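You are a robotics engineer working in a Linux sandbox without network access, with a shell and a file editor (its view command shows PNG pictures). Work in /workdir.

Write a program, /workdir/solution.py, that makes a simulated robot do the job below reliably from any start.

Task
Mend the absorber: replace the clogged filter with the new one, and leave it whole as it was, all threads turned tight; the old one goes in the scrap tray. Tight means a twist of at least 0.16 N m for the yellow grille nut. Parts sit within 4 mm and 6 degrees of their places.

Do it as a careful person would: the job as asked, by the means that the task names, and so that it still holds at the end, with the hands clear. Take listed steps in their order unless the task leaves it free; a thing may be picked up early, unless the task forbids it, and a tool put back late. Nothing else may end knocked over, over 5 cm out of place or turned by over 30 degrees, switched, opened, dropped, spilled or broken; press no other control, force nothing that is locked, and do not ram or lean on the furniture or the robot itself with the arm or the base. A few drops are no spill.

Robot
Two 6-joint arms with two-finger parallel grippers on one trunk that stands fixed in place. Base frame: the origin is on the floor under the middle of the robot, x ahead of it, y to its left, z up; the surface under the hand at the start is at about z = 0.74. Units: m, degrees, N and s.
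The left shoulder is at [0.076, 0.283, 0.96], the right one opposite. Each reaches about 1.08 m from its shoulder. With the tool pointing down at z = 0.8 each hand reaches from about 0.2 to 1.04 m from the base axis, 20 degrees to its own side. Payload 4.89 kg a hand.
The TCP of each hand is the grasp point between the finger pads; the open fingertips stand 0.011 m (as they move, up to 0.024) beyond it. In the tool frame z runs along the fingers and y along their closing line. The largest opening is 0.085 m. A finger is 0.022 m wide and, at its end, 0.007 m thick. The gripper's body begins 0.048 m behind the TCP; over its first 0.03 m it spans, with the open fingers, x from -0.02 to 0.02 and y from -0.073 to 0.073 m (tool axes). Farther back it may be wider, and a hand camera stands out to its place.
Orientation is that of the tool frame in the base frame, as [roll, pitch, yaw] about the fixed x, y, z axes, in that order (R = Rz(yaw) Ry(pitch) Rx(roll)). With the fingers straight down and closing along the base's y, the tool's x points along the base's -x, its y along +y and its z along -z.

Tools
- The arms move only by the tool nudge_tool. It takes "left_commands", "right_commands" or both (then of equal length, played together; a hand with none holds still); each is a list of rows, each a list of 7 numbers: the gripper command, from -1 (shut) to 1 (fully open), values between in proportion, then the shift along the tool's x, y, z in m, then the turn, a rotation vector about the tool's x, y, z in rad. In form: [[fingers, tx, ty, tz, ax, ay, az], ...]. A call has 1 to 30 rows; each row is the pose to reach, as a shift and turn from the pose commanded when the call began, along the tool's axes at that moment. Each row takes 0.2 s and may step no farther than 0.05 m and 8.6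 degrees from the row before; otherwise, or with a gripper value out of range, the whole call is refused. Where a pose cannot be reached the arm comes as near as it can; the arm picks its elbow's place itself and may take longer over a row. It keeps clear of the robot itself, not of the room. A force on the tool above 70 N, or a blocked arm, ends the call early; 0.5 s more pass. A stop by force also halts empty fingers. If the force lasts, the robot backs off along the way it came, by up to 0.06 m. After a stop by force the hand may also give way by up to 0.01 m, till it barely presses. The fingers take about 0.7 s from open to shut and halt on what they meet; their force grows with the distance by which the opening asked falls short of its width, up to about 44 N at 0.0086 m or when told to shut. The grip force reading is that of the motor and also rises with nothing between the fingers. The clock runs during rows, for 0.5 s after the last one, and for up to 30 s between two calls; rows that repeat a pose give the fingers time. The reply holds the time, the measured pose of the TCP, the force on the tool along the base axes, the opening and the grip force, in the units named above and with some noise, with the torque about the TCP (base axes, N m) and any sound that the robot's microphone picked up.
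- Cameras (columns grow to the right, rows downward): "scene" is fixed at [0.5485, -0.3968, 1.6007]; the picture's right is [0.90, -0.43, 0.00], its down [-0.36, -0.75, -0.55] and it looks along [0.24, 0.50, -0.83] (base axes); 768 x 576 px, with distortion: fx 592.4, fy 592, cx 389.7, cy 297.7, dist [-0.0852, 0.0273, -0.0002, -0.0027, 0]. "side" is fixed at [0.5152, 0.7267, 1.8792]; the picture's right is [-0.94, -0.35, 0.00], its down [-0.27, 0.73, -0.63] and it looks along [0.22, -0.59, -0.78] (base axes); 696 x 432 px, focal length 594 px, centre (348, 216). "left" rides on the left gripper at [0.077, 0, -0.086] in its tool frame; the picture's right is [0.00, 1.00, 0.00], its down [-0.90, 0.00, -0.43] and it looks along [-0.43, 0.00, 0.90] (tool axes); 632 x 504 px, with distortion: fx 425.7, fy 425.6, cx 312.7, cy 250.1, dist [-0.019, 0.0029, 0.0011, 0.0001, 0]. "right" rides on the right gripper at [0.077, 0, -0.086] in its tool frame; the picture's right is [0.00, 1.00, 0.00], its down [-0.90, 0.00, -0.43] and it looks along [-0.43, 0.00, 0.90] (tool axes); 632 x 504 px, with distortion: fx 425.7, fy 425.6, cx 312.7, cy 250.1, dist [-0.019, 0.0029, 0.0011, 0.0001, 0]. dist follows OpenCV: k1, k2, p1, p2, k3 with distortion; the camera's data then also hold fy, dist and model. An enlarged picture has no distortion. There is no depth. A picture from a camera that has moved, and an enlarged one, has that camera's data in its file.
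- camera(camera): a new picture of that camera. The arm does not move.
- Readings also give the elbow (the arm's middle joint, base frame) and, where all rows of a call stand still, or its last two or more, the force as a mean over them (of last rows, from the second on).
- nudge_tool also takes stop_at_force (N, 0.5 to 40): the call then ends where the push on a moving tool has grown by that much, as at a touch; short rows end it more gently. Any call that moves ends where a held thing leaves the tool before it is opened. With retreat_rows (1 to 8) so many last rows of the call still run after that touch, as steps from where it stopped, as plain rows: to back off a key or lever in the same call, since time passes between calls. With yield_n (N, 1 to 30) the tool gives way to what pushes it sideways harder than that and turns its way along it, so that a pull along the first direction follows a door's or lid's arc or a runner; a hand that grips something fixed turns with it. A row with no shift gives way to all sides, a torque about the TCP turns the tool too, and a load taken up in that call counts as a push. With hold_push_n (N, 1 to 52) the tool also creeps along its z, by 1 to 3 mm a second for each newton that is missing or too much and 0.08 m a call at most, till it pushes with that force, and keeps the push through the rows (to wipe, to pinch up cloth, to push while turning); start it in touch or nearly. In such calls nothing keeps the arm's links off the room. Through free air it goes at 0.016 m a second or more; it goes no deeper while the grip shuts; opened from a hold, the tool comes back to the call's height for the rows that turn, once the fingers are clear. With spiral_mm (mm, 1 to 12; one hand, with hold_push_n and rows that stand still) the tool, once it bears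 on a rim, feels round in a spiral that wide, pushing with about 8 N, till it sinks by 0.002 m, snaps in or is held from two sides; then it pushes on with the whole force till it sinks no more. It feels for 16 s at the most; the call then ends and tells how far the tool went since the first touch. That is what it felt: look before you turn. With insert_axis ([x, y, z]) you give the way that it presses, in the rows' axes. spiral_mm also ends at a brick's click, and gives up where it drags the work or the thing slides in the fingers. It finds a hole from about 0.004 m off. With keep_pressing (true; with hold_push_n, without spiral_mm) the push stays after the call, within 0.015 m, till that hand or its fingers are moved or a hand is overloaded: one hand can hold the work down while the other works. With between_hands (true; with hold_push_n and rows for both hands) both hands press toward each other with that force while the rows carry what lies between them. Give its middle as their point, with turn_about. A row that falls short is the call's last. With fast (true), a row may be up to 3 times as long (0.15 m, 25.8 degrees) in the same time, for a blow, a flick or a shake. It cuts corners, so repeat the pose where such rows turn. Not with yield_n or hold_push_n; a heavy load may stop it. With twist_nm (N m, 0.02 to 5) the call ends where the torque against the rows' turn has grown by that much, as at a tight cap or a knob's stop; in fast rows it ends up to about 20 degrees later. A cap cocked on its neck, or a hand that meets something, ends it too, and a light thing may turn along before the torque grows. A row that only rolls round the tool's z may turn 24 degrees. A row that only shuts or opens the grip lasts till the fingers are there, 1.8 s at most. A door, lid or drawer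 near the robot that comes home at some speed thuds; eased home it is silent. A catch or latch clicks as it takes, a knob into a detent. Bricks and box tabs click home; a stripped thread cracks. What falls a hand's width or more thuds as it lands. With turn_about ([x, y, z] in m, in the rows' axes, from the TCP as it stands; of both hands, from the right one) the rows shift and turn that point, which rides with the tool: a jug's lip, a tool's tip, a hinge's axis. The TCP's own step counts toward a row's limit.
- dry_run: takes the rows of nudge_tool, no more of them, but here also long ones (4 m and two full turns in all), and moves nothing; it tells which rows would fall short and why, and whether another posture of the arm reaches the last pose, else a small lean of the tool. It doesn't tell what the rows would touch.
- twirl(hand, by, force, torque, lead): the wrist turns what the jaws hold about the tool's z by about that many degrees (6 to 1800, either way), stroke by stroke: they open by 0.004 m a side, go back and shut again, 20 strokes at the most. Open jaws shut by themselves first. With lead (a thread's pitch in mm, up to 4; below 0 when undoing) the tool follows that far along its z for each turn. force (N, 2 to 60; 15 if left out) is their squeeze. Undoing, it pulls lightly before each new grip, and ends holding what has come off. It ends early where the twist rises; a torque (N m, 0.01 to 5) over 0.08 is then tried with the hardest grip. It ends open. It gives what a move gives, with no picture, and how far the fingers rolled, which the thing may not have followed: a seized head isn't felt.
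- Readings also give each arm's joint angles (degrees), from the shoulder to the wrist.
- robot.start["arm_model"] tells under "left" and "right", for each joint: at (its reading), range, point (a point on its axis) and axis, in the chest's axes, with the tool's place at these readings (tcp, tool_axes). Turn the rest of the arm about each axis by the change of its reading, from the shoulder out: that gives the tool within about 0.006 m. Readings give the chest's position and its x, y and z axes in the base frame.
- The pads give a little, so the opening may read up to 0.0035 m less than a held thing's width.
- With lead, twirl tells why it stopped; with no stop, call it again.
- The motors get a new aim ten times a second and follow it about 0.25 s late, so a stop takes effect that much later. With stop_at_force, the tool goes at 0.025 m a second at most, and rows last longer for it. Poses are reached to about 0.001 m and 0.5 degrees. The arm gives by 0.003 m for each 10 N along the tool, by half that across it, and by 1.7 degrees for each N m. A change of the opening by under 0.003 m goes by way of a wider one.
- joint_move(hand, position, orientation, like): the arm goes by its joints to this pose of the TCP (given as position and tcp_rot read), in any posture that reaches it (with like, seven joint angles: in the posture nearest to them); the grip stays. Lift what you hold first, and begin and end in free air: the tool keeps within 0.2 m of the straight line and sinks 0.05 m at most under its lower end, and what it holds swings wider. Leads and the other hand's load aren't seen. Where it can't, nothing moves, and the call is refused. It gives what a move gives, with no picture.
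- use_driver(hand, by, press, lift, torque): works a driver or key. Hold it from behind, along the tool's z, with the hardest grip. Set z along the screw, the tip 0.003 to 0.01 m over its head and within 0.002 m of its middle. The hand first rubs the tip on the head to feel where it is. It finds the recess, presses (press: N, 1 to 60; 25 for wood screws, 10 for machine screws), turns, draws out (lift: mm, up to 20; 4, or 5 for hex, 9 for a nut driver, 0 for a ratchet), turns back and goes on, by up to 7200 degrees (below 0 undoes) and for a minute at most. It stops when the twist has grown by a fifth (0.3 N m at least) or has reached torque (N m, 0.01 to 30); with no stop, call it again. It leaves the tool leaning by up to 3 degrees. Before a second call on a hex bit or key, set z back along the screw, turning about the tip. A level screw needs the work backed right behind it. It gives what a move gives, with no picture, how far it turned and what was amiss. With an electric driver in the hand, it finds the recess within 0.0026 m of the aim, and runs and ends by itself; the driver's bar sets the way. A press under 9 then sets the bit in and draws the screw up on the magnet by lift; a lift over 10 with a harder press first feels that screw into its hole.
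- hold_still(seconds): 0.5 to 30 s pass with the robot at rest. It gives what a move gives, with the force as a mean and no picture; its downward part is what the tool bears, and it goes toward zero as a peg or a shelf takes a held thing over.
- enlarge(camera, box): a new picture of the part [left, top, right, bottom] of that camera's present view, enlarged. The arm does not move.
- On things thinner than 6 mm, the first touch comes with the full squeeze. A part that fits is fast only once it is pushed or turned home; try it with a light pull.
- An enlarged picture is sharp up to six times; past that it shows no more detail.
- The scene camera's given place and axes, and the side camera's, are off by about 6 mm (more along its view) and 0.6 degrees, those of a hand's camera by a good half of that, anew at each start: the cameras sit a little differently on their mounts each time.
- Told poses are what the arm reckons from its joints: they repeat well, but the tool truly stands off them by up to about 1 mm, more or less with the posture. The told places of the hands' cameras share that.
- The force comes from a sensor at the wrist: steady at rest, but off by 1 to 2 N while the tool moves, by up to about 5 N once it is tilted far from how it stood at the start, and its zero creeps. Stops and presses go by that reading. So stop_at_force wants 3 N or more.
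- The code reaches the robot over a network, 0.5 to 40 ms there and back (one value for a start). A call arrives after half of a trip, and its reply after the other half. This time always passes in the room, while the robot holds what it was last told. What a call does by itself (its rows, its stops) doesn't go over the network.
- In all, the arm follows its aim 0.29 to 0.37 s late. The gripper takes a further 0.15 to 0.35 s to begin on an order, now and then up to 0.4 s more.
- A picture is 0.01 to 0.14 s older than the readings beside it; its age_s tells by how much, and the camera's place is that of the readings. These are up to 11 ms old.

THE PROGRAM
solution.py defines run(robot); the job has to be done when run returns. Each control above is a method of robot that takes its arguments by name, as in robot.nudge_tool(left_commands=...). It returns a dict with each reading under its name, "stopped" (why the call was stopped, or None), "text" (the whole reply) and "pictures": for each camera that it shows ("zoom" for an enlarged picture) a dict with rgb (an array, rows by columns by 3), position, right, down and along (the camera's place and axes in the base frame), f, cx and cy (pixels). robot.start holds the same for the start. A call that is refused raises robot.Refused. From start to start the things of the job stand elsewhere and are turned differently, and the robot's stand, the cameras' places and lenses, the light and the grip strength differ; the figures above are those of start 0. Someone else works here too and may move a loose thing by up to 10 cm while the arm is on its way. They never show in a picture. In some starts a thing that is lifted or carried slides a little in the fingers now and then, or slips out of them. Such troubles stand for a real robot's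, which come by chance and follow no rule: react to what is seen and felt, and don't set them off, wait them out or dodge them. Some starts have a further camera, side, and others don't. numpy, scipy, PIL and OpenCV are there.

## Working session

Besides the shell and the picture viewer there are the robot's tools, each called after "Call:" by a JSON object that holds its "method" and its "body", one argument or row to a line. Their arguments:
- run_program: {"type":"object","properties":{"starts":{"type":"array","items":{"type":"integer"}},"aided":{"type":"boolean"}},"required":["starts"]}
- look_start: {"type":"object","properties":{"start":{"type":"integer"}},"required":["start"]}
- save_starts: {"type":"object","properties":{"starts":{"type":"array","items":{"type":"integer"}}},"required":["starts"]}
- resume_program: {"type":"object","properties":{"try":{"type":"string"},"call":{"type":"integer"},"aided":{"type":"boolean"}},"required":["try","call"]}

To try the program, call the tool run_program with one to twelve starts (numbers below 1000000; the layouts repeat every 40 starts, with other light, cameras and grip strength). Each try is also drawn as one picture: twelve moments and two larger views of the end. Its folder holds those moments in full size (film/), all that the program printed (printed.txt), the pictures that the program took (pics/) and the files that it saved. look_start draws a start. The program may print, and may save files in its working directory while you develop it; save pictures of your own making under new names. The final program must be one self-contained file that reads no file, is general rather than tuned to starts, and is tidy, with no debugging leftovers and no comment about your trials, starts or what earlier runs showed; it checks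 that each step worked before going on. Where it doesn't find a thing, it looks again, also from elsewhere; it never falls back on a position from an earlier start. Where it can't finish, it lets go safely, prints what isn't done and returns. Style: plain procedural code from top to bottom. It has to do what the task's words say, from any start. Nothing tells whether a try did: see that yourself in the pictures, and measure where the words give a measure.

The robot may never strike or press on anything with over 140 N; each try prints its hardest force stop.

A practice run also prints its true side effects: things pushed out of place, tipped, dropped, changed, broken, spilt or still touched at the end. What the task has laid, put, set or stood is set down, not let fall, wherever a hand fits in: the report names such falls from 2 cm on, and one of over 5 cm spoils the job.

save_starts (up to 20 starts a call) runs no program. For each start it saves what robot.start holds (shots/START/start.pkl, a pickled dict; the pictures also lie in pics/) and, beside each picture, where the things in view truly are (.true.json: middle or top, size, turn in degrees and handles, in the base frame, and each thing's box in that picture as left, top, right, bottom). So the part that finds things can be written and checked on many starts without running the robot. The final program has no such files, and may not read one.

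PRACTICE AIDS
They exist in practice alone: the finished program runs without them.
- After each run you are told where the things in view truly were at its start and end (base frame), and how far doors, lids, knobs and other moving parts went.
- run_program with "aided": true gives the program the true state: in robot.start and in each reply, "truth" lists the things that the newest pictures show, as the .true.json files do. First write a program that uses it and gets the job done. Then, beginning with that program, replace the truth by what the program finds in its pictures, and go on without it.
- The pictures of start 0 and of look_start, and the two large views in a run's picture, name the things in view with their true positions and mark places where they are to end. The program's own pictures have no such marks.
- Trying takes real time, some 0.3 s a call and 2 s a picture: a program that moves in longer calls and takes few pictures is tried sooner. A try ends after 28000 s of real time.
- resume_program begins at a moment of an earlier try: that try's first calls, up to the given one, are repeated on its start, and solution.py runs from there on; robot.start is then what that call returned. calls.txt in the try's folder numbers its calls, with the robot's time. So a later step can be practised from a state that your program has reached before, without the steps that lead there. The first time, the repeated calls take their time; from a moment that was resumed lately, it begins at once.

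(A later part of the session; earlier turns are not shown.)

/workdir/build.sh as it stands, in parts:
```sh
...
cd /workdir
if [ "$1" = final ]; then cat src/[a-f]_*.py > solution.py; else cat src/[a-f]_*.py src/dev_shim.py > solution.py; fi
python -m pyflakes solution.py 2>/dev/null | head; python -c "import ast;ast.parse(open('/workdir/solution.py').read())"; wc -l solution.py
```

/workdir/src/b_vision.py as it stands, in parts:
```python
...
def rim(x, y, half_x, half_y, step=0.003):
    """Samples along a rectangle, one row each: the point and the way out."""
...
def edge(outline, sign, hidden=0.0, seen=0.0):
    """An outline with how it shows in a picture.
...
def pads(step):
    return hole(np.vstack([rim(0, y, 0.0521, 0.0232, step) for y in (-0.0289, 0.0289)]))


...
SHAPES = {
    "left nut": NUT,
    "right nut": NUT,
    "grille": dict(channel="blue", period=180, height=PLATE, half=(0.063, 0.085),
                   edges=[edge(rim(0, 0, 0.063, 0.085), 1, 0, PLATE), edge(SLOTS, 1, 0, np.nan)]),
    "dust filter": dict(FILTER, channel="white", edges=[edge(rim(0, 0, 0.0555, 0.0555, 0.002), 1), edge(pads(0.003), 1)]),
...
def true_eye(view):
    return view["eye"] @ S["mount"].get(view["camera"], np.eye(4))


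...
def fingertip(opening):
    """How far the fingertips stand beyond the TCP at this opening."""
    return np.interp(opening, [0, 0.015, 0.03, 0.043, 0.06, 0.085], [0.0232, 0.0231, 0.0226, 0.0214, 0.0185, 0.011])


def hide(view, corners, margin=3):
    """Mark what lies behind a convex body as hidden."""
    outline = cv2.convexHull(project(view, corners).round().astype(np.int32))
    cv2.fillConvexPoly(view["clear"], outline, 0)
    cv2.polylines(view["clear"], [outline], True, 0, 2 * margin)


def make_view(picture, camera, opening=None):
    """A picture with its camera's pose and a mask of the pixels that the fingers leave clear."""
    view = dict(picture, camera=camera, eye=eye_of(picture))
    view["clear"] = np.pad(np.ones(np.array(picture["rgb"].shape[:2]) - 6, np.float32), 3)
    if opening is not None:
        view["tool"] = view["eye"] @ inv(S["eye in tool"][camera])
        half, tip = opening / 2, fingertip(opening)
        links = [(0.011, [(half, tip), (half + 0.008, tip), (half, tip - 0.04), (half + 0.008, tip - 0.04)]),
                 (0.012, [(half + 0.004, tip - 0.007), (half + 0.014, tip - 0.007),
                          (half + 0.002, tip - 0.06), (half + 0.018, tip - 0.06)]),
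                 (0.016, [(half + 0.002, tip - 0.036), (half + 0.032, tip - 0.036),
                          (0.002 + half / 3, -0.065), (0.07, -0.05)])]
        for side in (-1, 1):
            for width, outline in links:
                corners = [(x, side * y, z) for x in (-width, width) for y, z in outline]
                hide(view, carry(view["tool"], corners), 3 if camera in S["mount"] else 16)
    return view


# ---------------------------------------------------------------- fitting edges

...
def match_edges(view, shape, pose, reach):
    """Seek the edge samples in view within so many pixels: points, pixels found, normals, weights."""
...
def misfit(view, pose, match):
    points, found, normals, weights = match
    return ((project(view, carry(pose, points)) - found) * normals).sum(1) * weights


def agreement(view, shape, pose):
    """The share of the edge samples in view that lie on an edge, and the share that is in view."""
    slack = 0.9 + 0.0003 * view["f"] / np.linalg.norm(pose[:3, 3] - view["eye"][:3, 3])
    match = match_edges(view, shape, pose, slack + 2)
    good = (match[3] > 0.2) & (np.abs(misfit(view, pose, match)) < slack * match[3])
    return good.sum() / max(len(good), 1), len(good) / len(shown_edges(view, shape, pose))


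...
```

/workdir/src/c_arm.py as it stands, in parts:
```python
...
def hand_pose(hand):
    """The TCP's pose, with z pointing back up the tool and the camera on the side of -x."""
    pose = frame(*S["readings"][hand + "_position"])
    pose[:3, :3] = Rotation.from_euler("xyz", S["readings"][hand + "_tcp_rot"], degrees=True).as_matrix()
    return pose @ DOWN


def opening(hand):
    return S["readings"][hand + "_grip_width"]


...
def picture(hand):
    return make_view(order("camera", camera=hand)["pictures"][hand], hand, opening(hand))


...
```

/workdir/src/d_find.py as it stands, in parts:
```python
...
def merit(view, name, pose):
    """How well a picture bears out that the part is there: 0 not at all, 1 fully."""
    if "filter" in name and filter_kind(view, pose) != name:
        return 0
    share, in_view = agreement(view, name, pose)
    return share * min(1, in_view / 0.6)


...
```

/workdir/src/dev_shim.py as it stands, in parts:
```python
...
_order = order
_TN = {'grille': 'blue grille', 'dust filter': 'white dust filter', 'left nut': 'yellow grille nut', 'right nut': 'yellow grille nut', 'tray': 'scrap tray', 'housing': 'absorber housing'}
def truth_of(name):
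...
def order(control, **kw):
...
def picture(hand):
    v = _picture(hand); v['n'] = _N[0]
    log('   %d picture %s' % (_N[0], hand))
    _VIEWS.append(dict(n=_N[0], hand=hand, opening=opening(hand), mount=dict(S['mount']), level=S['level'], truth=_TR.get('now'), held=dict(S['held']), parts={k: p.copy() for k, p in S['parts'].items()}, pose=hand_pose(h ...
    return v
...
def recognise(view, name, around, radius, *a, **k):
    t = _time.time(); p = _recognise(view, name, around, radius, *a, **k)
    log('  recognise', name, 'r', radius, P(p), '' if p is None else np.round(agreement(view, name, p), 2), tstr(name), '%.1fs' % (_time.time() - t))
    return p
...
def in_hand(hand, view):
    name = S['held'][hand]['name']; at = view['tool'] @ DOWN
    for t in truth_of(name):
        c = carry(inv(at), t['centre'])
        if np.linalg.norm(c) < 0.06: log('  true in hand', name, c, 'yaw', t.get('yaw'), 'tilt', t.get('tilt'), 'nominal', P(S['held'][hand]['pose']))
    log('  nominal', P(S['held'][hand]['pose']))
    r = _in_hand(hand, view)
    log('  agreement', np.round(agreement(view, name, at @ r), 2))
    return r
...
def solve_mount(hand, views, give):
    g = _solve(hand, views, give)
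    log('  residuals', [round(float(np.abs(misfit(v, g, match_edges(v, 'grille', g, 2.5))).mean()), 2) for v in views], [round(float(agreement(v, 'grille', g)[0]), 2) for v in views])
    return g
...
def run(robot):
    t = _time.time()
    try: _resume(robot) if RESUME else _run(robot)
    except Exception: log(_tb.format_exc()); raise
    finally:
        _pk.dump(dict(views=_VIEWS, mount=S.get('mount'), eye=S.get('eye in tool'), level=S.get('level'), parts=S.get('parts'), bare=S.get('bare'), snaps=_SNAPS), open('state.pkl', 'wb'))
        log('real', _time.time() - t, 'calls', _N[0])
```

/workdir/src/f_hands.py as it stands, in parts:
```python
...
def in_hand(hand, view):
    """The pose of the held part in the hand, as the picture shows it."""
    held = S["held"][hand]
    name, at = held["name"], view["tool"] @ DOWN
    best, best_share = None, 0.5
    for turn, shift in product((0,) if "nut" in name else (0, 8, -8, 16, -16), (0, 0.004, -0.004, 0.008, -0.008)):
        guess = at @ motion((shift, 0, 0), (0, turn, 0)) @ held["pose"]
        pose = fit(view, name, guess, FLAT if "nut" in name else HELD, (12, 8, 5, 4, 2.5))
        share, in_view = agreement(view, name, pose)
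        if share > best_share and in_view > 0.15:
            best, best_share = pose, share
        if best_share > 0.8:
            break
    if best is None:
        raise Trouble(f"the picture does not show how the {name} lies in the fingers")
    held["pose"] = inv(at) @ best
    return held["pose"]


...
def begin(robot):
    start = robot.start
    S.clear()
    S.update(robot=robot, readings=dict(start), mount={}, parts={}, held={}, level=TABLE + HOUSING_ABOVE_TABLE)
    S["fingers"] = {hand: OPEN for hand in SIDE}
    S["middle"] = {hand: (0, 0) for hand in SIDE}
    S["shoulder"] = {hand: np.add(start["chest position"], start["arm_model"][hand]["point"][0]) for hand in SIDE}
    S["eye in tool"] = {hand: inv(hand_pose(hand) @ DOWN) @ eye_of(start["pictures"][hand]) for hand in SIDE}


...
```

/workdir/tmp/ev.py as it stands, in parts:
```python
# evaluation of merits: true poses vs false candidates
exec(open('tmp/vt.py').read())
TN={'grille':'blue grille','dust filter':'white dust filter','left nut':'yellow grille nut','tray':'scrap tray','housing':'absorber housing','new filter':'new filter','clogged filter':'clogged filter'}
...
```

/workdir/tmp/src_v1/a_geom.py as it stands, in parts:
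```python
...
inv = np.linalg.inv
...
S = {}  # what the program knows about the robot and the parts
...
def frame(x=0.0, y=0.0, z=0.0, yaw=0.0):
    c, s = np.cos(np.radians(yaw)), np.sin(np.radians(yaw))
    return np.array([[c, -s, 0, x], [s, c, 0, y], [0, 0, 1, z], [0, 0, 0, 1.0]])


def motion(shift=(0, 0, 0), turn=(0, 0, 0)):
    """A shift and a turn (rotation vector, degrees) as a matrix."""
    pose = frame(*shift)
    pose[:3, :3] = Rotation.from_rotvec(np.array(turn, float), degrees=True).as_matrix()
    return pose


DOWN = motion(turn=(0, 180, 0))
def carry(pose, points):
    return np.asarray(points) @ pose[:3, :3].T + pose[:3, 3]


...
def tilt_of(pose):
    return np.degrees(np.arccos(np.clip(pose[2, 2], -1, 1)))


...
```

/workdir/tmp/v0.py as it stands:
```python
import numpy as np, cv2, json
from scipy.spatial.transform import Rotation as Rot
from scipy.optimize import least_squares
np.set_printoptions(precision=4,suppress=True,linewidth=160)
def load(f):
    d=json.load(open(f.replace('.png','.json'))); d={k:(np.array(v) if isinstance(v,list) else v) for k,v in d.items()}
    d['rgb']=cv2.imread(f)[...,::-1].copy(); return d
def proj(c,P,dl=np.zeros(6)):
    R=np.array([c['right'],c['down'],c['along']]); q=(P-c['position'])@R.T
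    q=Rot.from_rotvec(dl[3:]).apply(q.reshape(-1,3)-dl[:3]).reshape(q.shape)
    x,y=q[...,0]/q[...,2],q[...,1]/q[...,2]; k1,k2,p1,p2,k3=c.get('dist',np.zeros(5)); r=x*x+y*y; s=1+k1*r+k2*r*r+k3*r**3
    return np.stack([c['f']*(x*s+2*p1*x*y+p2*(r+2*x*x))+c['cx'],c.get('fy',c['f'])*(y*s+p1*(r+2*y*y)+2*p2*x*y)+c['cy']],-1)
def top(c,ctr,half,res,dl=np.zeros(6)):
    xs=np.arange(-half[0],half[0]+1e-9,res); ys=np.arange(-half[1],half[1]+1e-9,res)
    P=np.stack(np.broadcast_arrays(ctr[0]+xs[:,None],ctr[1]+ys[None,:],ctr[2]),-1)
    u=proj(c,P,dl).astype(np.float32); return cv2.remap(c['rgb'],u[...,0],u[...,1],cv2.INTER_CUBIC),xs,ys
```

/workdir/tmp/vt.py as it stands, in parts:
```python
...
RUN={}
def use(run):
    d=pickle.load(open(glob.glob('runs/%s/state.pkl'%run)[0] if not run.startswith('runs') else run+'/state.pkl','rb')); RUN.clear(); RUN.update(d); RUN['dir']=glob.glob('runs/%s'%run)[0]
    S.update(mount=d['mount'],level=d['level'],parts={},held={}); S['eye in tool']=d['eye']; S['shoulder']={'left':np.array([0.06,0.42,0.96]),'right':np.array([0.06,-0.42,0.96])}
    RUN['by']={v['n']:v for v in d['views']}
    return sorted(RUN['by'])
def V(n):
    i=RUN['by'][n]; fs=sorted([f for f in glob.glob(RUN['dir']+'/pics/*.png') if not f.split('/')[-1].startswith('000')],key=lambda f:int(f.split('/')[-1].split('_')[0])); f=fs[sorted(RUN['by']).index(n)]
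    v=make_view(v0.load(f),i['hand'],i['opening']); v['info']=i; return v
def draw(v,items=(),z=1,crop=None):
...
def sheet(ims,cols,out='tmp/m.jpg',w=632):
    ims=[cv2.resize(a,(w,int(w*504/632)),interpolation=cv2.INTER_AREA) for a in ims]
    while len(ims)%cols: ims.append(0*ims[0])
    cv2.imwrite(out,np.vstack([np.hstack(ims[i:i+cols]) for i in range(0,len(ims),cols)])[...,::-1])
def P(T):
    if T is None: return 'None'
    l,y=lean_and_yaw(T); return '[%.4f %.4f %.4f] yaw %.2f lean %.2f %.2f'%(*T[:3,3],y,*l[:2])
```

```bash
cd /workdir && python - <<'E'
import re
p='src/b_vision.py'; s=open(p).read()
old=s[s.index('def make_view('):s.index('# ---------------------------------------------------------------- fitting edges')]
new='''def make_view(picture, hand, at, opening):
    """A picture from a hand at a pose, with a mask of the pixels that the fingers leave clear."""
    view = dict(picture, hand=hand, at=at, eye=at @ S["eye in hand"][hand])
    view["clear"] = np.pad(np.ones(np.array(picture["rgb"].shape[:2]) - 6, np.float32), 3)
    half, tip = opening / 2, fingertip(opening)
    links = [(0.011, [(half, tip), (half + 0.008, tip), (half, tip - 0.04), (half + 0.008, tip - 0.04)]),
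             (0.012, [(half + 0.004, tip - 0.007), (half + 0.014, tip - 0.007),
                      (half + 0.002, tip - 0.06), (half + 0.018, tip - 0.06)]),
             (0.016, [(half + 0.002, tip - 0.036), (half + 0.032, tip - 0.036),
                      (0.002 + half / 3, -0.065), (0.07, -0.05)])]
    for side, (width, outline) in product((-1, 1), links):
        corners = [(x, side * y, -z) for x in (-width, width) for y, z in outline]
        hide(view, carry(at, corners), 3 if hand in S["mount"] else 16)
    return view


'''
s=s.replace(old,new).replace('S["mount"].get(view["camera"], np.eye(4))','S["mount"].get(view["hand"], np.eye(4))')
open(p,'w').write(s)
p='src/c_arm.py'; s=open(p).read()
s=s.replace('''    return make_view(order("camera", camera=hand)["pictures"][hand], hand, opening(hand))''','''    taken = order("camera", camera=hand)["pictures"][hand]
    return make_view(taken, hand, hand_pose(hand), opening(hand))''')
open(p,'w').write(s)
p='src/f_hands.py'; s=open(p).read()
s=s.replace('''name, at = held["name"], view["tool"] @ DOWN''','''name, at = held["name"], view["at"]''')
s=s.replace('''S["eye in tool"] = {hand: inv(hand_pose(hand) @ DOWN) @ eye_of''','''S["eye in hand"] = {hand: inv(hand_pose(hand)) @ eye_of''')
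open(p,'w').write(s)
p='src/dev_shim.py'; s=open(p).read()
s=s.replace("view['tool'] @ DOWN","view['at']").replace("eye=S.get('eye in tool')","eye2=S.get('eye in hand')")
open(p,'w').write(s)
p='tmp/vt.py'; s=open(p).read()
s=s.replace("S['eye in tool']=d['eye']","S['eye in hand']=d['eye2'] if 'eye2' in d else {h:DOWN@e for h,e in d['eye'].items()}")
s=s.replace("make_view(v0.load(f),i['hand'],i['opening'])","make_view(v0.load(f),i['hand'],i['pose'],i['opening'])")
open(p,'w').write(s)
E
cat > tmp/q1.py <<'E'
exec(open('tmp/vt.py').read())
import sys
run=sys.argv[1]
ns=use(run); S['mount']={}
L=[n for n in ns if n<=14][-4:]; R=[n for n in ns if 14<n<=29][:4]
S['parts']['grille']=RUN['by'][R[0]]['parts']['grille']
g=solve_mount('left',[V(n) for n in L],(30,30,0,0,0,30)); S['parts']['grille']=g
out=[run+' grille '+P(g)+str([t['centre'] for t in RUN['by'][L[0]]['truth'] if t['name']=='blue grille'])]
try:
    g2=solve_mount('right',[V(n) for n in R],(1,1,.5,0,0,.3)); out.append('  right '+P(g2))
except Trouble as e: out.append(str(e))
for h,ll,gg in (('left',L,g),('right',R,g2)):
    out.append(str((h,S['mount'][h][:3,3]*1e3,Rotation.from_matrix(S['mount'][h][:3,:3]).as_rotvec(degrees=True),[round(float(np.abs(misfit(v,gg,match_edges(v,'grille',gg,2.5))).mean()),2) for v in map(V,ll)])))
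for n in ns:
    i=RUN['by'][n]
    if i['hand'] in i['held']:
        v=V(n); held=dict(i['held'][i['hand']]); S['held']={i['hand']:held}
        # nominal y is 0
        try: r=in_hand(i['hand'],v); out.append('   %d %s %s %s %s'%(n,i['hand'],held['name'],P(r),np.round(agreement(v,held['name'],v['at']@r),2)))
        except Trouble as e: out.append(str(e))
print('\n'.join(out))
E
for r in 4 1 3 0 29; do python tmp/q1.py 019_start$r > tmp/o$r.txt & done; wait; cat tmp/o4.txt tmp/o1.txt tmp/o3.txt tmp/o0.txt tmp/o29.txt; nproc
```

```text
019_start4 grille [0.8201 0.1692 0.8324] yaw 0.17 lean 0.00 0.00[[0.82, 0.17, 0.837]]
  right [0.8202 0.1701 0.8324] yaw 0.12 lean 0.00 0.00
('left', array([-3.1648, -0.5653, -2.869 ]), array([0.2147, 0.0878, 0.0904]), [0.44, 0.39, 0.47, 0.5])
('right', array([-3.3637,  4.0971,  1.2953]), array([-0.0055, -0.1377,  0.0428]), [0.67, 0.57, 0.42, 0.56])
   91 left left nut [0.0018 0.0001 -0.0097] yaw -0.00 lean -0.00 -0.00 [0.98 0.79]
   143 left right nut [0.0022 0.0001 -0.0097] yaw -0.00 lean 0.00 0.00 [0.83 0.76]
   156 left grille [-0.0012 0.0001 -0.0259] yaw -89.93 lean 0.00 0.19 [0.98 0.58]
   169 left dust filter [-0.0008 0.0001 -0.0133] yaw 0.26 lean -0.06 0.02 [0.95 0.56]
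   184 left clogged filter [-0.0033 -0.0001 -0.0133] yaw 0.13 lean 0.31 -0.50 [0.92 0.54]
   204 right new filter [0.0015 0.0003 -0.0164] yaw 0.26 lean -0.14 14.87 [0.93 0.53]
   218 right new filter [0.0015 0.0004 -0.0163] yaw 0.22 lean -0.39 14.15 [0.91 0.53]
   230 right new filter [0.0014 0.0003 -0.0163] yaw 0.22 lean -0.51 13.41 [0.94 0.53]
   251 left dust filter [-0.0011 0.0001 -0.0140] yaw 0.21 lean 0.01 -0.14 [0.96 0.56]
   270 left grille [-0.0014 0.0002 -0.0257] yaw -89.75 lean 0.06 0.21 [0.95 0.58]
   282 left grille [-0.0014 0.0001 -0.0257] yaw -89.79 lean 0.22 0.23 [0.96 0.58]
   294 left grille [-0.0014 0.0001 -0.0257] yaw -89.80 lean 0.29 0.29 [0.96 0.58]
   312 left right nut [-0.0020 0.0001 -0.0097] yaw -0.00 lean -0.00 -0.00 [1.   0.74]
   405 left left nut [-0.0019 0.0001 -0.0097] yaw 0.00 lean 0.00 0.00 [1.   0.78]
019_start1 grille [0.8200 0.0700 0.8318] yaw -0.04 lean 0.00 0.00[[0.82, 0.07, 0.837]]
  right [0.8199 0.0708 0.8317] yaw 0.11 lean 0.00 0.00
('left', array([1.6855, 4.9082, 2.5515]), array([-0.2315, -0.2468, -0.139 ]), [0.49, 0.28, 0.6, 0.51])
('right', array([ 1.3143, -1.8403, -8.5371]), array([-0.1145,  0.2005,  0.2844]), [0.68, 0.64, 0.66, 0.58])
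   91 left left nut [-0.0013 -0.0003 -0.0097] yaw 0.00 lean 0.00 0.00 [1.   0.76]
   143 left right nut [-0.0005 -0.0003 -0.0097] yaw -0.00 lean 0.00 0.00 [0.82 0.75]
   156 left grille [-0.0011 -0.0003 -0.0258] yaw 89.90 lean 0.41 -0.37 [1.   0.44]
   169 left dust filter [0.0007 -0.0002 -0.0129] yaw 0.05 lean -0.09 0.15 [0.87 0.56]
   185 right clogged filter [-0.0002 -0.0008 -0.0161] yaw -0.29 lean -2.06 -0.30 [0.84 0.54]
   206 right new filter [-0.0003 0.0001 -0.0128] yaw 0.16 lean -0.70 -0.18 [0.97 0.53]
   227 left dust filter [0.0010 -0.0002 -0.0134] yaw 0.03 lean 0.17 -0.17 [0.85 0.56]
   239 left dust filter [0.0009 -0.0002 -0.0135] yaw 0.02 lean 0.23 -0.10 [0.9  0.56]
   262 left grille [-0.0015 -0.0002 -0.0257] yaw 90.03 lean -0.40 -0.05 [0.96 0.45]
   288 left right nut [0.0009 0.0002 -0.0097] yaw 30.00 lean -0.00 0.00 [0.81 0.79]
   354 left left nut [0.0027 0.0001 -0.0097] yaw 0.00 lean -0.00 0.00 [0.76 0.79]
019_start3 grille [0.8701 0.0196 0.8315] yaw -0.07 lean 0.00 0.00[[0.87, 0.02, 0.837]]
  right [0.8703 0.0191 0.8315] yaw 0.02 lean 0.00 0.00
('left', array([1.6231, 4.3832, 2.5853]), array([-0.1182,  0.1749,  0.0101]), [0.47, 0.41, 0.56, 0.46])
('right', array([ 1.4976, -1.2759, -0.5198]), array([-0.0776, -0.2047,  0.0172]), [0.43, 0.44, 0.52, 0.5])
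   88 left left nut [-0.0009 -0.0003 -0.0097] yaw -0.00 lean -0.00 0.00 [0.83 0.76]
   139 right right nut [-0.0001 -0.0000 -0.0097] yaw -0.00 lean 0.00 0.00 [0.72 0.74]
   153 left grille [0.0014 -0.0004 -0.0256] yaw 89.95 lean 0.16 0.12 [1.   0.44]
   166 left dust filter [0.0019 -0.0003 -0.0137] yaw -0.06 lean 0.11 0.25 [0.87 0.55]
   184 right clogged filter [0.0054 -0.0001 -0.0150] yaw -0.02 lean 0.09 5.16 [0.83 0.52]
   203 right new filter [0.0024 0.0003 -0.0145] yaw 0.05 lean -0.93 4.41 [0.96 0.52]
   224 left dust filter [0.0018 -0.0003 -0.0128] yaw -0.06 lean 0.08 0.00 [0.93 0.55]
   243 left grille [0.0015 -0.0003 -0.0258] yaw 90.02 lean -0.05 -0.06 [0.96 0.44]
   255 left grille [0.0016 -0.0002 -0.0258] yaw 90.12 lean 0.09 0.03 [0.99 0.44]
   276 right right nut [0.0017 -0.0000 -0.0097] yaw -30.00 lean 0.00 0.00 [1.   0.75]
   345 left left nut [0.0026 -0.0001 -0.0097] yaw 30.00 lean -0.00 0.00 [0.85 0.78]
019_start0 grille [0.8202 0.1205 0.8311] yaw 0.16 lean 0.00 0.00[[0.82, 0.12, 0.837]]
  right [0.8201 0.1203 0.8312] yaw 0.18 lean 0.00 0.00
('left', array([0.9981, 4.1088, 5.2365]), array([ 0.2257, -0.0106, -0.0202]), [0.47, 0.38, 0.51, 0.47])
('right', array([-0.8046,  0.468 , 11.2076]), array([-0.1355, -0.207 , -0.0131]), [0.5, 0.52, 0.48, 0.48])
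   91 left left nut [-0.0001 0.0002 -0.0097] yaw -0.00 lean -0.00 0.00 [0.81 0.76]
   142 left right nut [-0.0001 0.0002 -0.0097] yaw -0.00 lean -0.00 0.00 [0.88 0.75]
   155 left grille [0.0005 0.0001 -0.0260] yaw 90.10 lean -0.10 -0.27 [1.   0.44]
   168 left dust filter [0.0003 0.0002 -0.0137] yaw 0.21 lean 0.17 -0.49 [0.91 0.56]
   183 left clogged filter [-0.0009 0.0001 -0.0132] yaw 0.26 lean 0.18 -0.87 [0.98 0.54]
   203 right new filter [0.0157 0.0001 -0.0148] yaw -0.19 lean -0.11 4.95 [0.92 0.48]
   224 left dust filter [0.0004 0.0002 -0.0133] yaw 0.13 lean -0.23 -0.47 [0.77 0.56]
   236 left dust filter [0.0004 0.0002 -0.0133] yaw 0.15 lean 0.59 -0.08 [0.82 0.56]
   257 left grille [0.0003 0.0002 -0.0260] yaw 90.14 lean -0.36 -0.18 [0.95 0.44]
   275 left right nut [0.0014 -0.0001 -0.0097] yaw 30.00 lean -0.00 0.00 [0.77 0.78]
   341 left left nut [0.0002 0.0001 -0.0097] yaw -0.00 lean 0.00 -0.00 [1.   0.78]
019_start29 grille [0.8693 0.0691 0.8311] yaw -0.11 lean 0.00 0.00[[0.87, 0.07, 0.837]]
  right [0.8703 0.0697 0.8310] yaw -0.15 lean 0.00 0.00
('left', array([-2.3734,  2.6358,  0.6199]), array([-0.3017, -0.0381,  0.0027]), [0.57, 0.37, 0.58, 0.48])
('right', array([-0.4266,  3.2231, -6.7423]), array([-0.435 ,  0.1368, -0.0482]), [0.58, 0.53, 0.38, 0.46])
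   90 left left nut [0.0009 0.0000 -0.0097] yaw 0.00 lean 0.00 -0.00 [0.71 0.75]
   142 right right nut [-0.0009 0.0002 -0.0097] yaw -0.00 lean -0.00 0.00 [0.74 0.74]
   156 left grille [0.0004 -0.0001 -0.0261] yaw 89.98 lean -0.13 0.13 [1.   0.45]
   169 left dust filter [0.0007 -0.0001 -0.0183] yaw 0.00 lean 0.20 0.45 [0.91 0.57]
   185 right clogged filter [0.0018 0.0001 -0.0154] yaw -0.12 lean 0.38 9.26 [0.91 0.52]
   206 right new filter [-0.0002 0.0004 -0.0202] yaw -0.20 lean -0.65 10.08 [0.94 0.55]
   227 left dust filter [0.0000 0.0000 -0.0116] yaw 0.22 lean 2.92 0.91 [0.83 0.56]
   246 left grille [0.0008 -0.0003 -0.0304] yaw 89.90 lean 0.22 0.22 [0.93 0.58]
   264 left right nut [0.0018 -0.0002 -0.0097] yaw 30.00 lean 0.00 -0.00 [1.   0.78]
   337 left left nut [0.0018 -0.0002 -0.0097] yaw 0.00 lean -0.00 -0.00 [0.94 0.79]
2
```

```bash
cd /workdir && cat > tmp/q1.py <<'E'
exec(open('tmp/vt.py').read())
ims=[]
for run,n in (('019_start0',224),('019_start29',227),('019_start1',227),('019_start3',224)):
    ns=use(run); S['mount']={}
    L=[k for k in ns if k<=14][-4:]
    S['parts']['grille']=RUN['by'][ns[7]]['parts']['grille']
    solve_mount('left',[V(k) for k in L],(30,30,0,0,0,30))
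    i=RUN['by'][n]; v=V(n); held=dict(i['held'][i['hand']]); S['held']={i['hand']:held}
    r=in_hand(i['hand'],v); ims.append(draw(v,[(held['name'],v['at']@r)],z=2))
sheet(ims,2,w=900)
E
python tmp/q1.py
```

```text
(no output)
```

View /workdir/tmp/m.jpg

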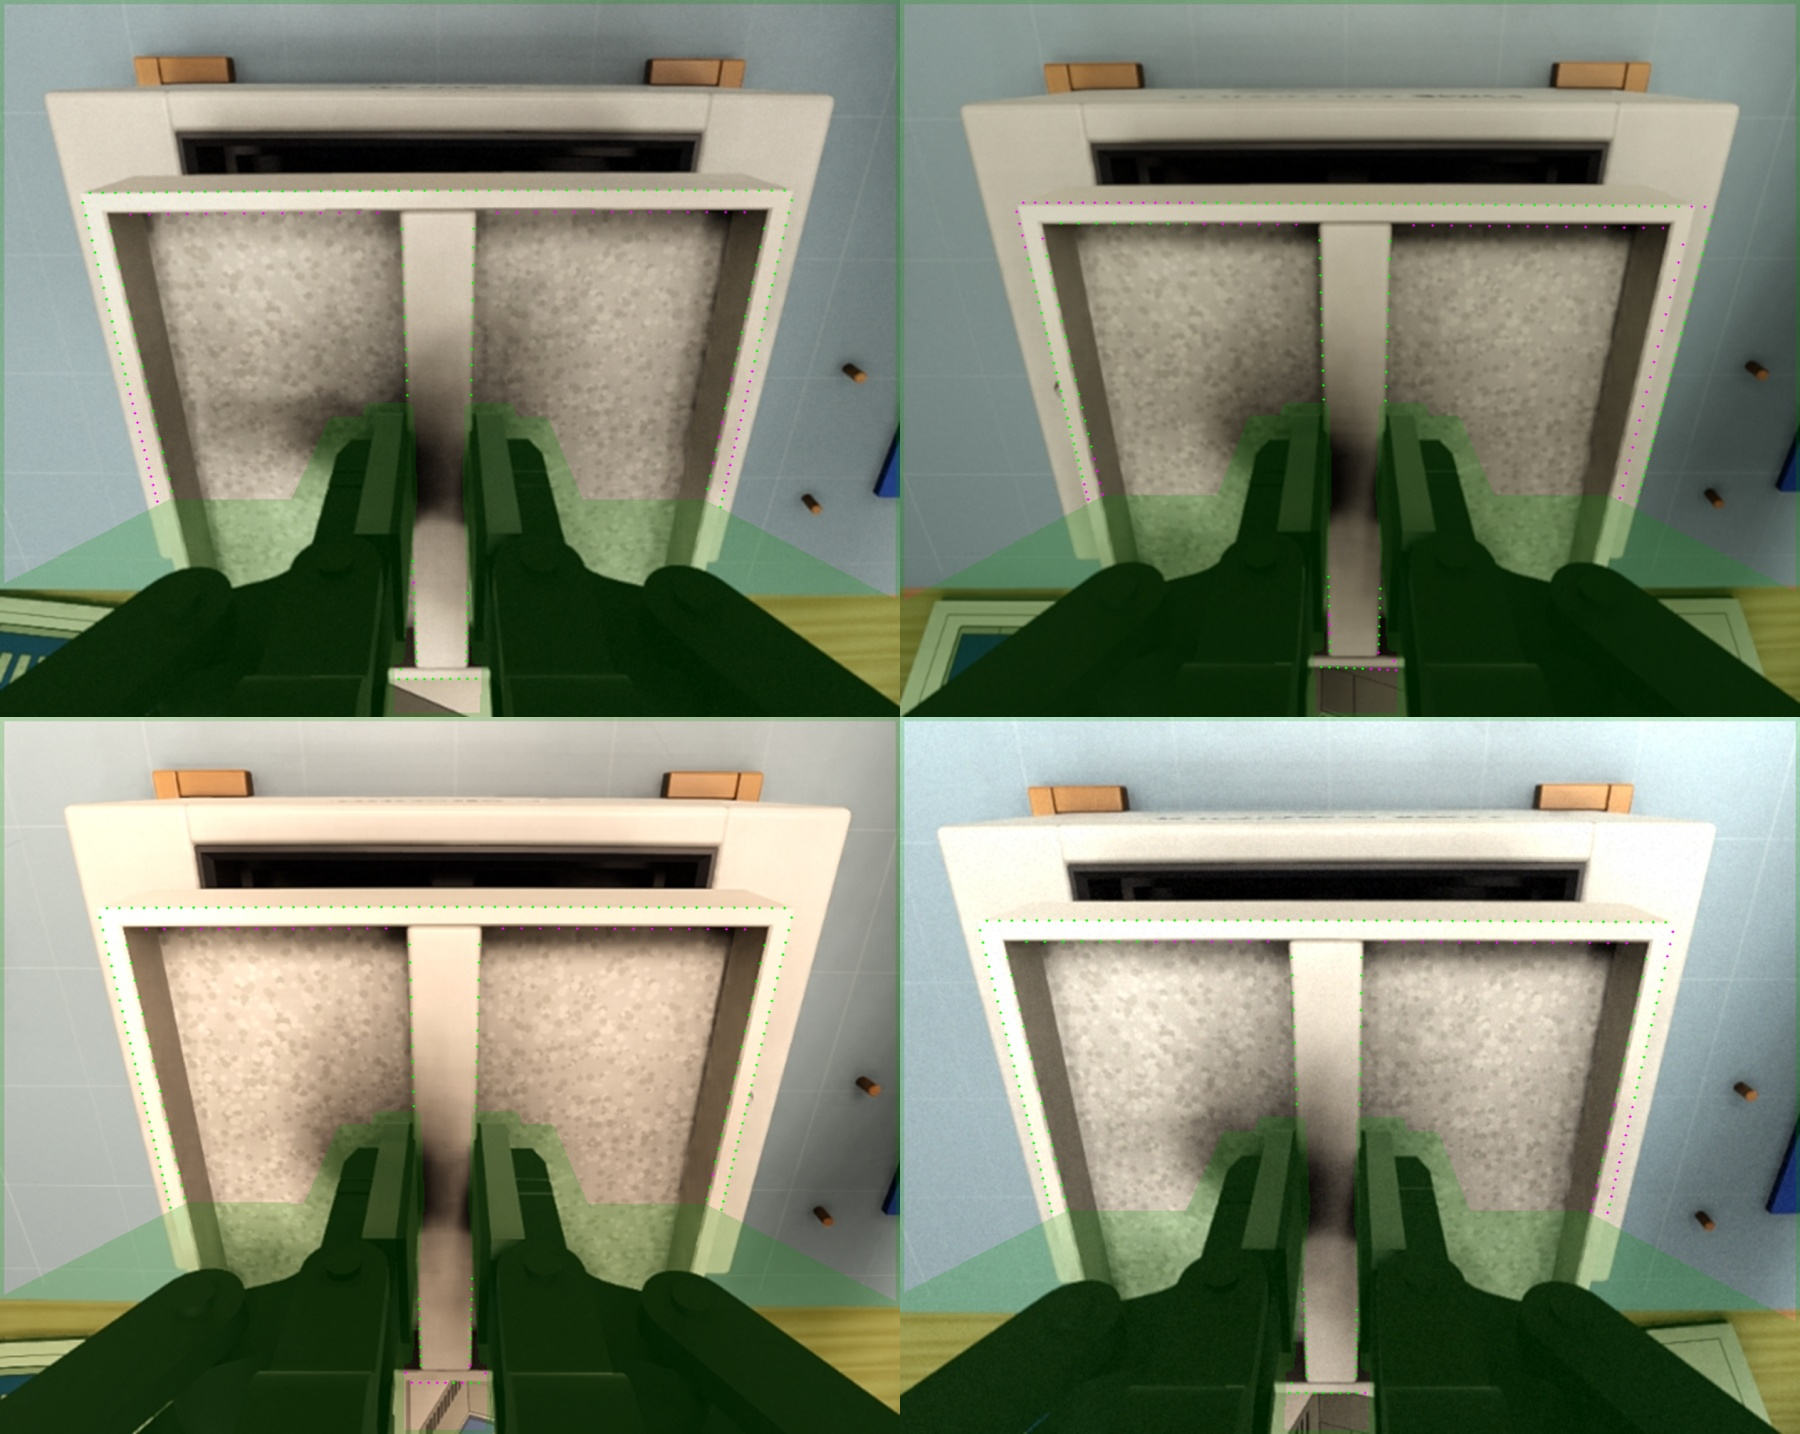

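```bash
cd /workdir && cat > tmp/q2.py <<'E'
exec(open('tmp/vt.py').read())
import sys
def recal(run):
    ns=use(run); f='tmp/cal_%s.pkl'%run
    try: S['mount']=pickle.load(open(f,'rb')); return ns
    except Exception: pass
    S['mount']={}
    L=[n for n in ns if n<=14][-4:]; R=[n for n in ns if 14<n<=29][:4]
    S['parts']['grille']=RUN['by'][R[0]]['parts']['grille']
    S['parts']['grille']=solve_mount('left',[V(n) for n in L],(30,30,0,0,0,30))
    solve_mount('right',[V(n) for n in R],(1,1,.5,0,0,.3)); pickle.dump(S['mount'],open(f,'wb')); return ns
MODELS={
 'old':SHAPES['dust filter']['edges'],
 'a':[edge(rim(0,0,0.0552,0.0552,0.004),1),edge(pads(0.002),1)],
 'b':[edge(rim(0,0,0.0552,0.0552,0.004),1),edge(pads(0.002),1),edge(pads(0.004),-1,np.nan,0.011)],
 'c':[edge(rim(0,0,0.0553,0.0553,0.003),1),edge(pads(0.003),1),edge(pads(0.003),-1,np.nan,0.011)],
}
rng=np.random.default_rng(0)
for run in sys.argv[1:]:
    ns=recal(run)
    for n in ns:
        i=RUN['by'][n]; t=[t for t in i['truth'] if t['name']=='white dust filter']
        if not t: continue
        t=t[0]; held=i['held'].get(i['hand'])
        if held and held['name']!='dust filter': continue
        if not held and (np.hypot(*(np.array(t['centre'][:2])-i['pose'][:2,3]))>0.05 or [g for g in i['truth'] if g['name']=='blue grille' and g['centre'][2]>0.8]): continue
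        v=V(n); T=frame(*t['centre'][:2],t['centre'][2]+0.009,t['yaw']+90); out=[]
        for k,e in MODELS.items():
            SHAPES['dust filter']['edges']=e
            if held:
                errs=[]
                for dx,dz,dp in ((0,0,0),(.004,0,0),(-.004,0,0),(0,.0045,0),(0,0,4),(0,0,-4)):
                    S['held']={i['hand']:dict(held,pose=motion((dx,0,dz),(0,dp,0))@inv(v['at'])@T)}
                    try: r=v['at']@in_hand(i['hand'],v); errs.append([*(r[:3,3]-T[:3,3])*1e3,tilt_of(r),agreement(v,'dust filter',r)[0]])
                    except Trouble: errs.append([9,9,9,9,0])
                errs=np.array(errs); out.append('%s %s sp%.1f'%(k,np.round(errs[0],2),np.ptp(errs[:,:4],axis=0).max()))
            else:
                S['parts']={'dust filter':T}; r=recognise(v,'dust filter',frame(0.01,0.01)@T,0.12)
                out.append('%s %s'%(k,None if r is None else np.round([*(r[:2,3]-T[:2,3])*1e3,merit(v,'dust filter',r)],2)))
        print(run[4:],n,'held' if held else 'lies',' | '.join(out),flush=True)
E
(python tmp/q2.py 019_start0 019_start1 019_start3 > tmp/o0.txt &  python tmp/q2.py 019_start4 019_start29 > tmp/o1.txt; wait); cat tmp/o0.txt tmp/o1.txt | tr -s ' '
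```

```text
start0 160 lies old [0.39 0.68 1. ] | a [0.17 0.68 1. ] | b [0.14 0.67 0.99] | c [0.21 0.67 0.98]
start0 162 lies old [0.18 0.55 1. ] | a [-0.06 0.59 1. ] | b [-0.07 0.58 0.97] | c [-0.02 0.58 0.96]
start0 168 held old [-0.23 1.21 0.66 0.3 0.91] sp0.0 | a [-0.67 1.14 1.02 0.48 1. ] sp0.0 | b [-0.65 1.15 0.96 0.48 0.95] sp0.0 | c [-0.48 1.21 0.89 0.37 0.91] sp0.0
start0 214 lies old [0.5 0.23 0.99] | a [0.34 0.23 1. ] | b [0.3 0.23 0.99] | c [0.34 0.23 0.99]
start0 218 lies old [0.11 0.58 0.97] | a [-0.24 0.61 0.95] | b [-0.24 0.6 0.93] | c [-0.12 0.59 0.95]
start0 224 held old [0.15 0.66 0.55 1.24 0.73] sp2.5 | a [-0.3 0.66 0.51 0.98 0.93] sp0.0 | b [-0.29 0.66 0.47 0.94 0.89] sp0.0 | c [-0.13 0.65 0.42 0.84 0.81] sp0.0
start0 236 held old [-0.57 0.84 -0.02 1.91 0.82] sp0.0 | a [-1.03 0.87 0.26 2.08 0.96] sp0.0 | b [-1.03 0.86 0.24 2.05 0.91] sp0.0 | c [-0.85 0.84 0.18 1.99 0.85] sp0.3
start0 245 lies old [0.54 0.56 1. ] | a [0.31 0.56 1. ] | b [0.3 0.56 0.99] | c [0.35 0.55 0.98]
start0 249 lies old [0.16 0.53 1. ] | a [0.13 0.69 1. ] | b [0.11 0.69 0.96] | c [0.13 0.65 0.95]
start1 161 lies old [ 0.65 -0.24 1. ] | a [ 0.42 -0.28 1. ] | b [ 0.42 -0.28 1. ] | c [ 0.47 -0.28 0.99]
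start1 163 lies old [ 0.33 -0.35 1. ] | a [ 0.06 -0.37 0.96] | b [ 0.07 -0.38 0.95] | c [ 0.15 -0.4 0.97]
start1 169 held old [ 0.22 -0.02 0.63 0.38 0.87] sp0.0 | a [-0.27 -0.03 0.95 0.19 1. ] sp0.0 | b [-0.27 -0. 0.92 0.33 0.94] sp0.0 | c [-0.04 0.01 0.84 0.43 0.87] sp0.0
start1 217 lies old [-0.18 0.69 1. ] | a [-0.34 0.7 1. ] | b [-0.37 0.72 1. ] | c [-0.33 0.72 0.99]
start1 221 lies old [-0.22 0.29 0.96] | a [-0.48 0.27 0.89] | b [-0.47 0.32 0.91] | c [-0.42 0.35 0.94]
start1 227 held old [-0.14 -0.33 1.05 0.26 0.86] sp0.0 | a [-0.59 -0.32 1.37 0.38 0.98] sp0.0 | b [-0.58 -0.32 1.33 0.42 0.92] sp0.0 | c [-0.41 -0.35 1.23 0.39 0.88] sp0.0
start1 239 held old [-0.23 -0.36 1.27 0.29 0.9 ] sp0.0 | a [-0.65 -0.32 1.59 0.4 0.98] sp0.0 | b [-0.64 -0.32 1.54 0.33 0.92] sp0.0 | c [-0.49 -0.36 1.47 0.23 0.9 ] sp0.0
start1 250 lies old [0.5 0.49 1. ] | a [0.24 0.45 1. ] | b [0.25 0.45 1. ] | c [0.29 0.45 0.99]
start1 254 lies old [0.34 0.76 1. ] | a [0.29 0.95 1. ] | b [0.26 0.96 0.94] | c [0.28 0.92 0.92]
start3 158 lies old [ 0.15 -0.2 1. ] | a [ 0.02 -0.18 1. ] | b [ 0. -0.18 0.94] | c [ 0.02 -0.18 0.91]
start3 160 lies old [ 0.04 -0.39 1. ] | a [-0.2 -0.39 0.96] | b [-0.19 -0.43 0.95] | c [-0.15 -0.45 0.94]
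start3 166 held old [ 0.22 -0.47 0.67 0.46 0.87] sp3.0 | a [-0.3 -0.45 1.03 0.25 0.99] sp0.0 | b [-0.28 -0.44 0.97 0.23 0.94] sp0.0 | c [-0.03 -0.43 0.89 0.39 0.91] sp0.0
start3 214 lies old [-0.07 -0.39 1. ] | a [-0.26 -0.39 1. ] | b [-0.27 -0.36 1. ] | c [-0.24 -0.34 0.99]
start3 218 lies old [-0.06 -0.42 0.94] | a [-0.45 -0.44 0.94] | b [-0.45 -0.38 0.92] | c [-0.32 -0.32 0.89]
start3 224 held old [ 0.23 -0.37 0.98 0.21 0.93] sp0.0 | a [-0.11 -0.33 1.22 0.26 0.97] sp0.0 | b [-0.1 -0.33 1.2 0.33 0.91] sp0.0 | c [-0.02 -0.34 1.16 0.3 0.87] sp0.0
start3 231 lies old [-0.02 -1.29 1. ] | a [-0.18 -1.26 1. ] | b [-0.18 -1.26 0.94] | c [-0.19 -1.26 0.91]
start3 235 lies old [-0.12 -0.25 1. ] | a [-0.27 -0.03 1. ] | b [-0.26 -0.02 0.95] | c [-0.25 -0.07 0.94]
start4 161 lies old [ 0.33 -0.9 1. ] | a [ 0.13 -0.91 0.96] | b [ 0.15 -0.93 0.96] | c [ 0.19 -0.94 0.98]
start4 163 lies old [ 0.58 -0.81 0.98] | a [ 0.3 -0.8 0.8] | b [ 0.31 -0.86 0.79] | c [ 0.39 -0.91 0.83]
start4 169 held old [ 0.35 -0.29 1.66 0.23 0.95] sp0.0 | a [-0.09 -0.29 2.06 0.07 0.99] sp0.0 | b [-0.08 -0.29 2. 0.05 0.96] sp0.0 | c [ 0.08 -0.3 1.9 0.14 0.94] sp0.0
start4 241 lies old [ 1.03 -0.58 0.99] | a [ 0.82 -0.58 1. ] | b [ 0.82 -0.58 0.99] | c [ 0.87 -0.58 0.99]
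start4 245 lies old [ 1.08 -0.44 0.94] | a [ 0.83 -0.43 0.8 ] | b [ 0.83 -0.44 0.81] | c [ 0.89 -0.44 0.86]
start4 251 held old [ 0.84 -0.46 1.41 0.2 0.97] sp0.0 | a [ 0.48 -0.49 1.68 0.4 0.99] sp0.0 | b [ 0.49 -0.49 1.64 0.41 0.92] sp0.0 | c [ 0.59 -0.49 1.56 0.34 0.87] sp0.0
start4 258 lies old [ 0.07 -0.39 1. ] | a [-0.17 -0.39 0.92] | b [-0.11 -0.41 0.93] | c [-0.06 -0.43 0.91]
start4 262 lies old [-0.5 0.27 0.99] | a [-0.63 0.13 0.85] | b [-0.37 0.13 0.92] | c [-0.35 0.13 0.93]
start29 161 lies old [-0.35 -0.5 1. ] | a [-0.45 -0.51 1. ] | b [-0.48 -0.52 1. ] | c [-0.47 -0.53 0.99]
start29 163 lies old [-0.31 -0.82 1. ] | a [-0.58 -0.84 1. ] | b [-0.6 -0.85 0.99] | c [-0.52 -0.86 0.98]
start29 169 held old [ 0.39 -0.59 0.78 0.58 0.91] sp0.0 | a [-0.05 -0.61 1.19 0.41 0.99] sp0.0 | b [-0.04 -0.6 1.14 0.38 0.94] sp0.0 | c [ 0.14 -0.58 1.02 0.51 0.91] sp0.0
start29 217 lies old [-0.68 -0.54 0.99] | a [-0.88 -0.55 1. ] | b [-0.91 -0.55 1. ] | c [-0.83 -0.54 0.99]
start29 221 lies old [-0.32 -0.44 1. ] | a [-0.62 -0.47 1. ] | b [-0.62 -0.45 0.98] | c [-0.52 -0.44 0.96]
start29 227 held old [-1.09 -0.95 2.81 3.19 0.83] sp2.4 | a [-0.79 -1.02 1.15 0.88 0.99] sp0.0 | b [-0.77 -1.02 1.1 0.95 0.92] sp0.0 | c [-0.63 -1.01 1.04 0.87 0.88] sp0.0
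start29 234 lies old [-1.2 -0.42 1. ] | a [-1.31 -0.42 1. ] | b [-1.33 -0.43 1. ] | c [-1.32 -0.44 0.99]
start29 238 lies old [-1.05 -0.2 1. ] | a [-1.08 -0.04 1. ] | b [-1.12 -0.02 0.95] | c [-1.14 -0.08 0.92]
```

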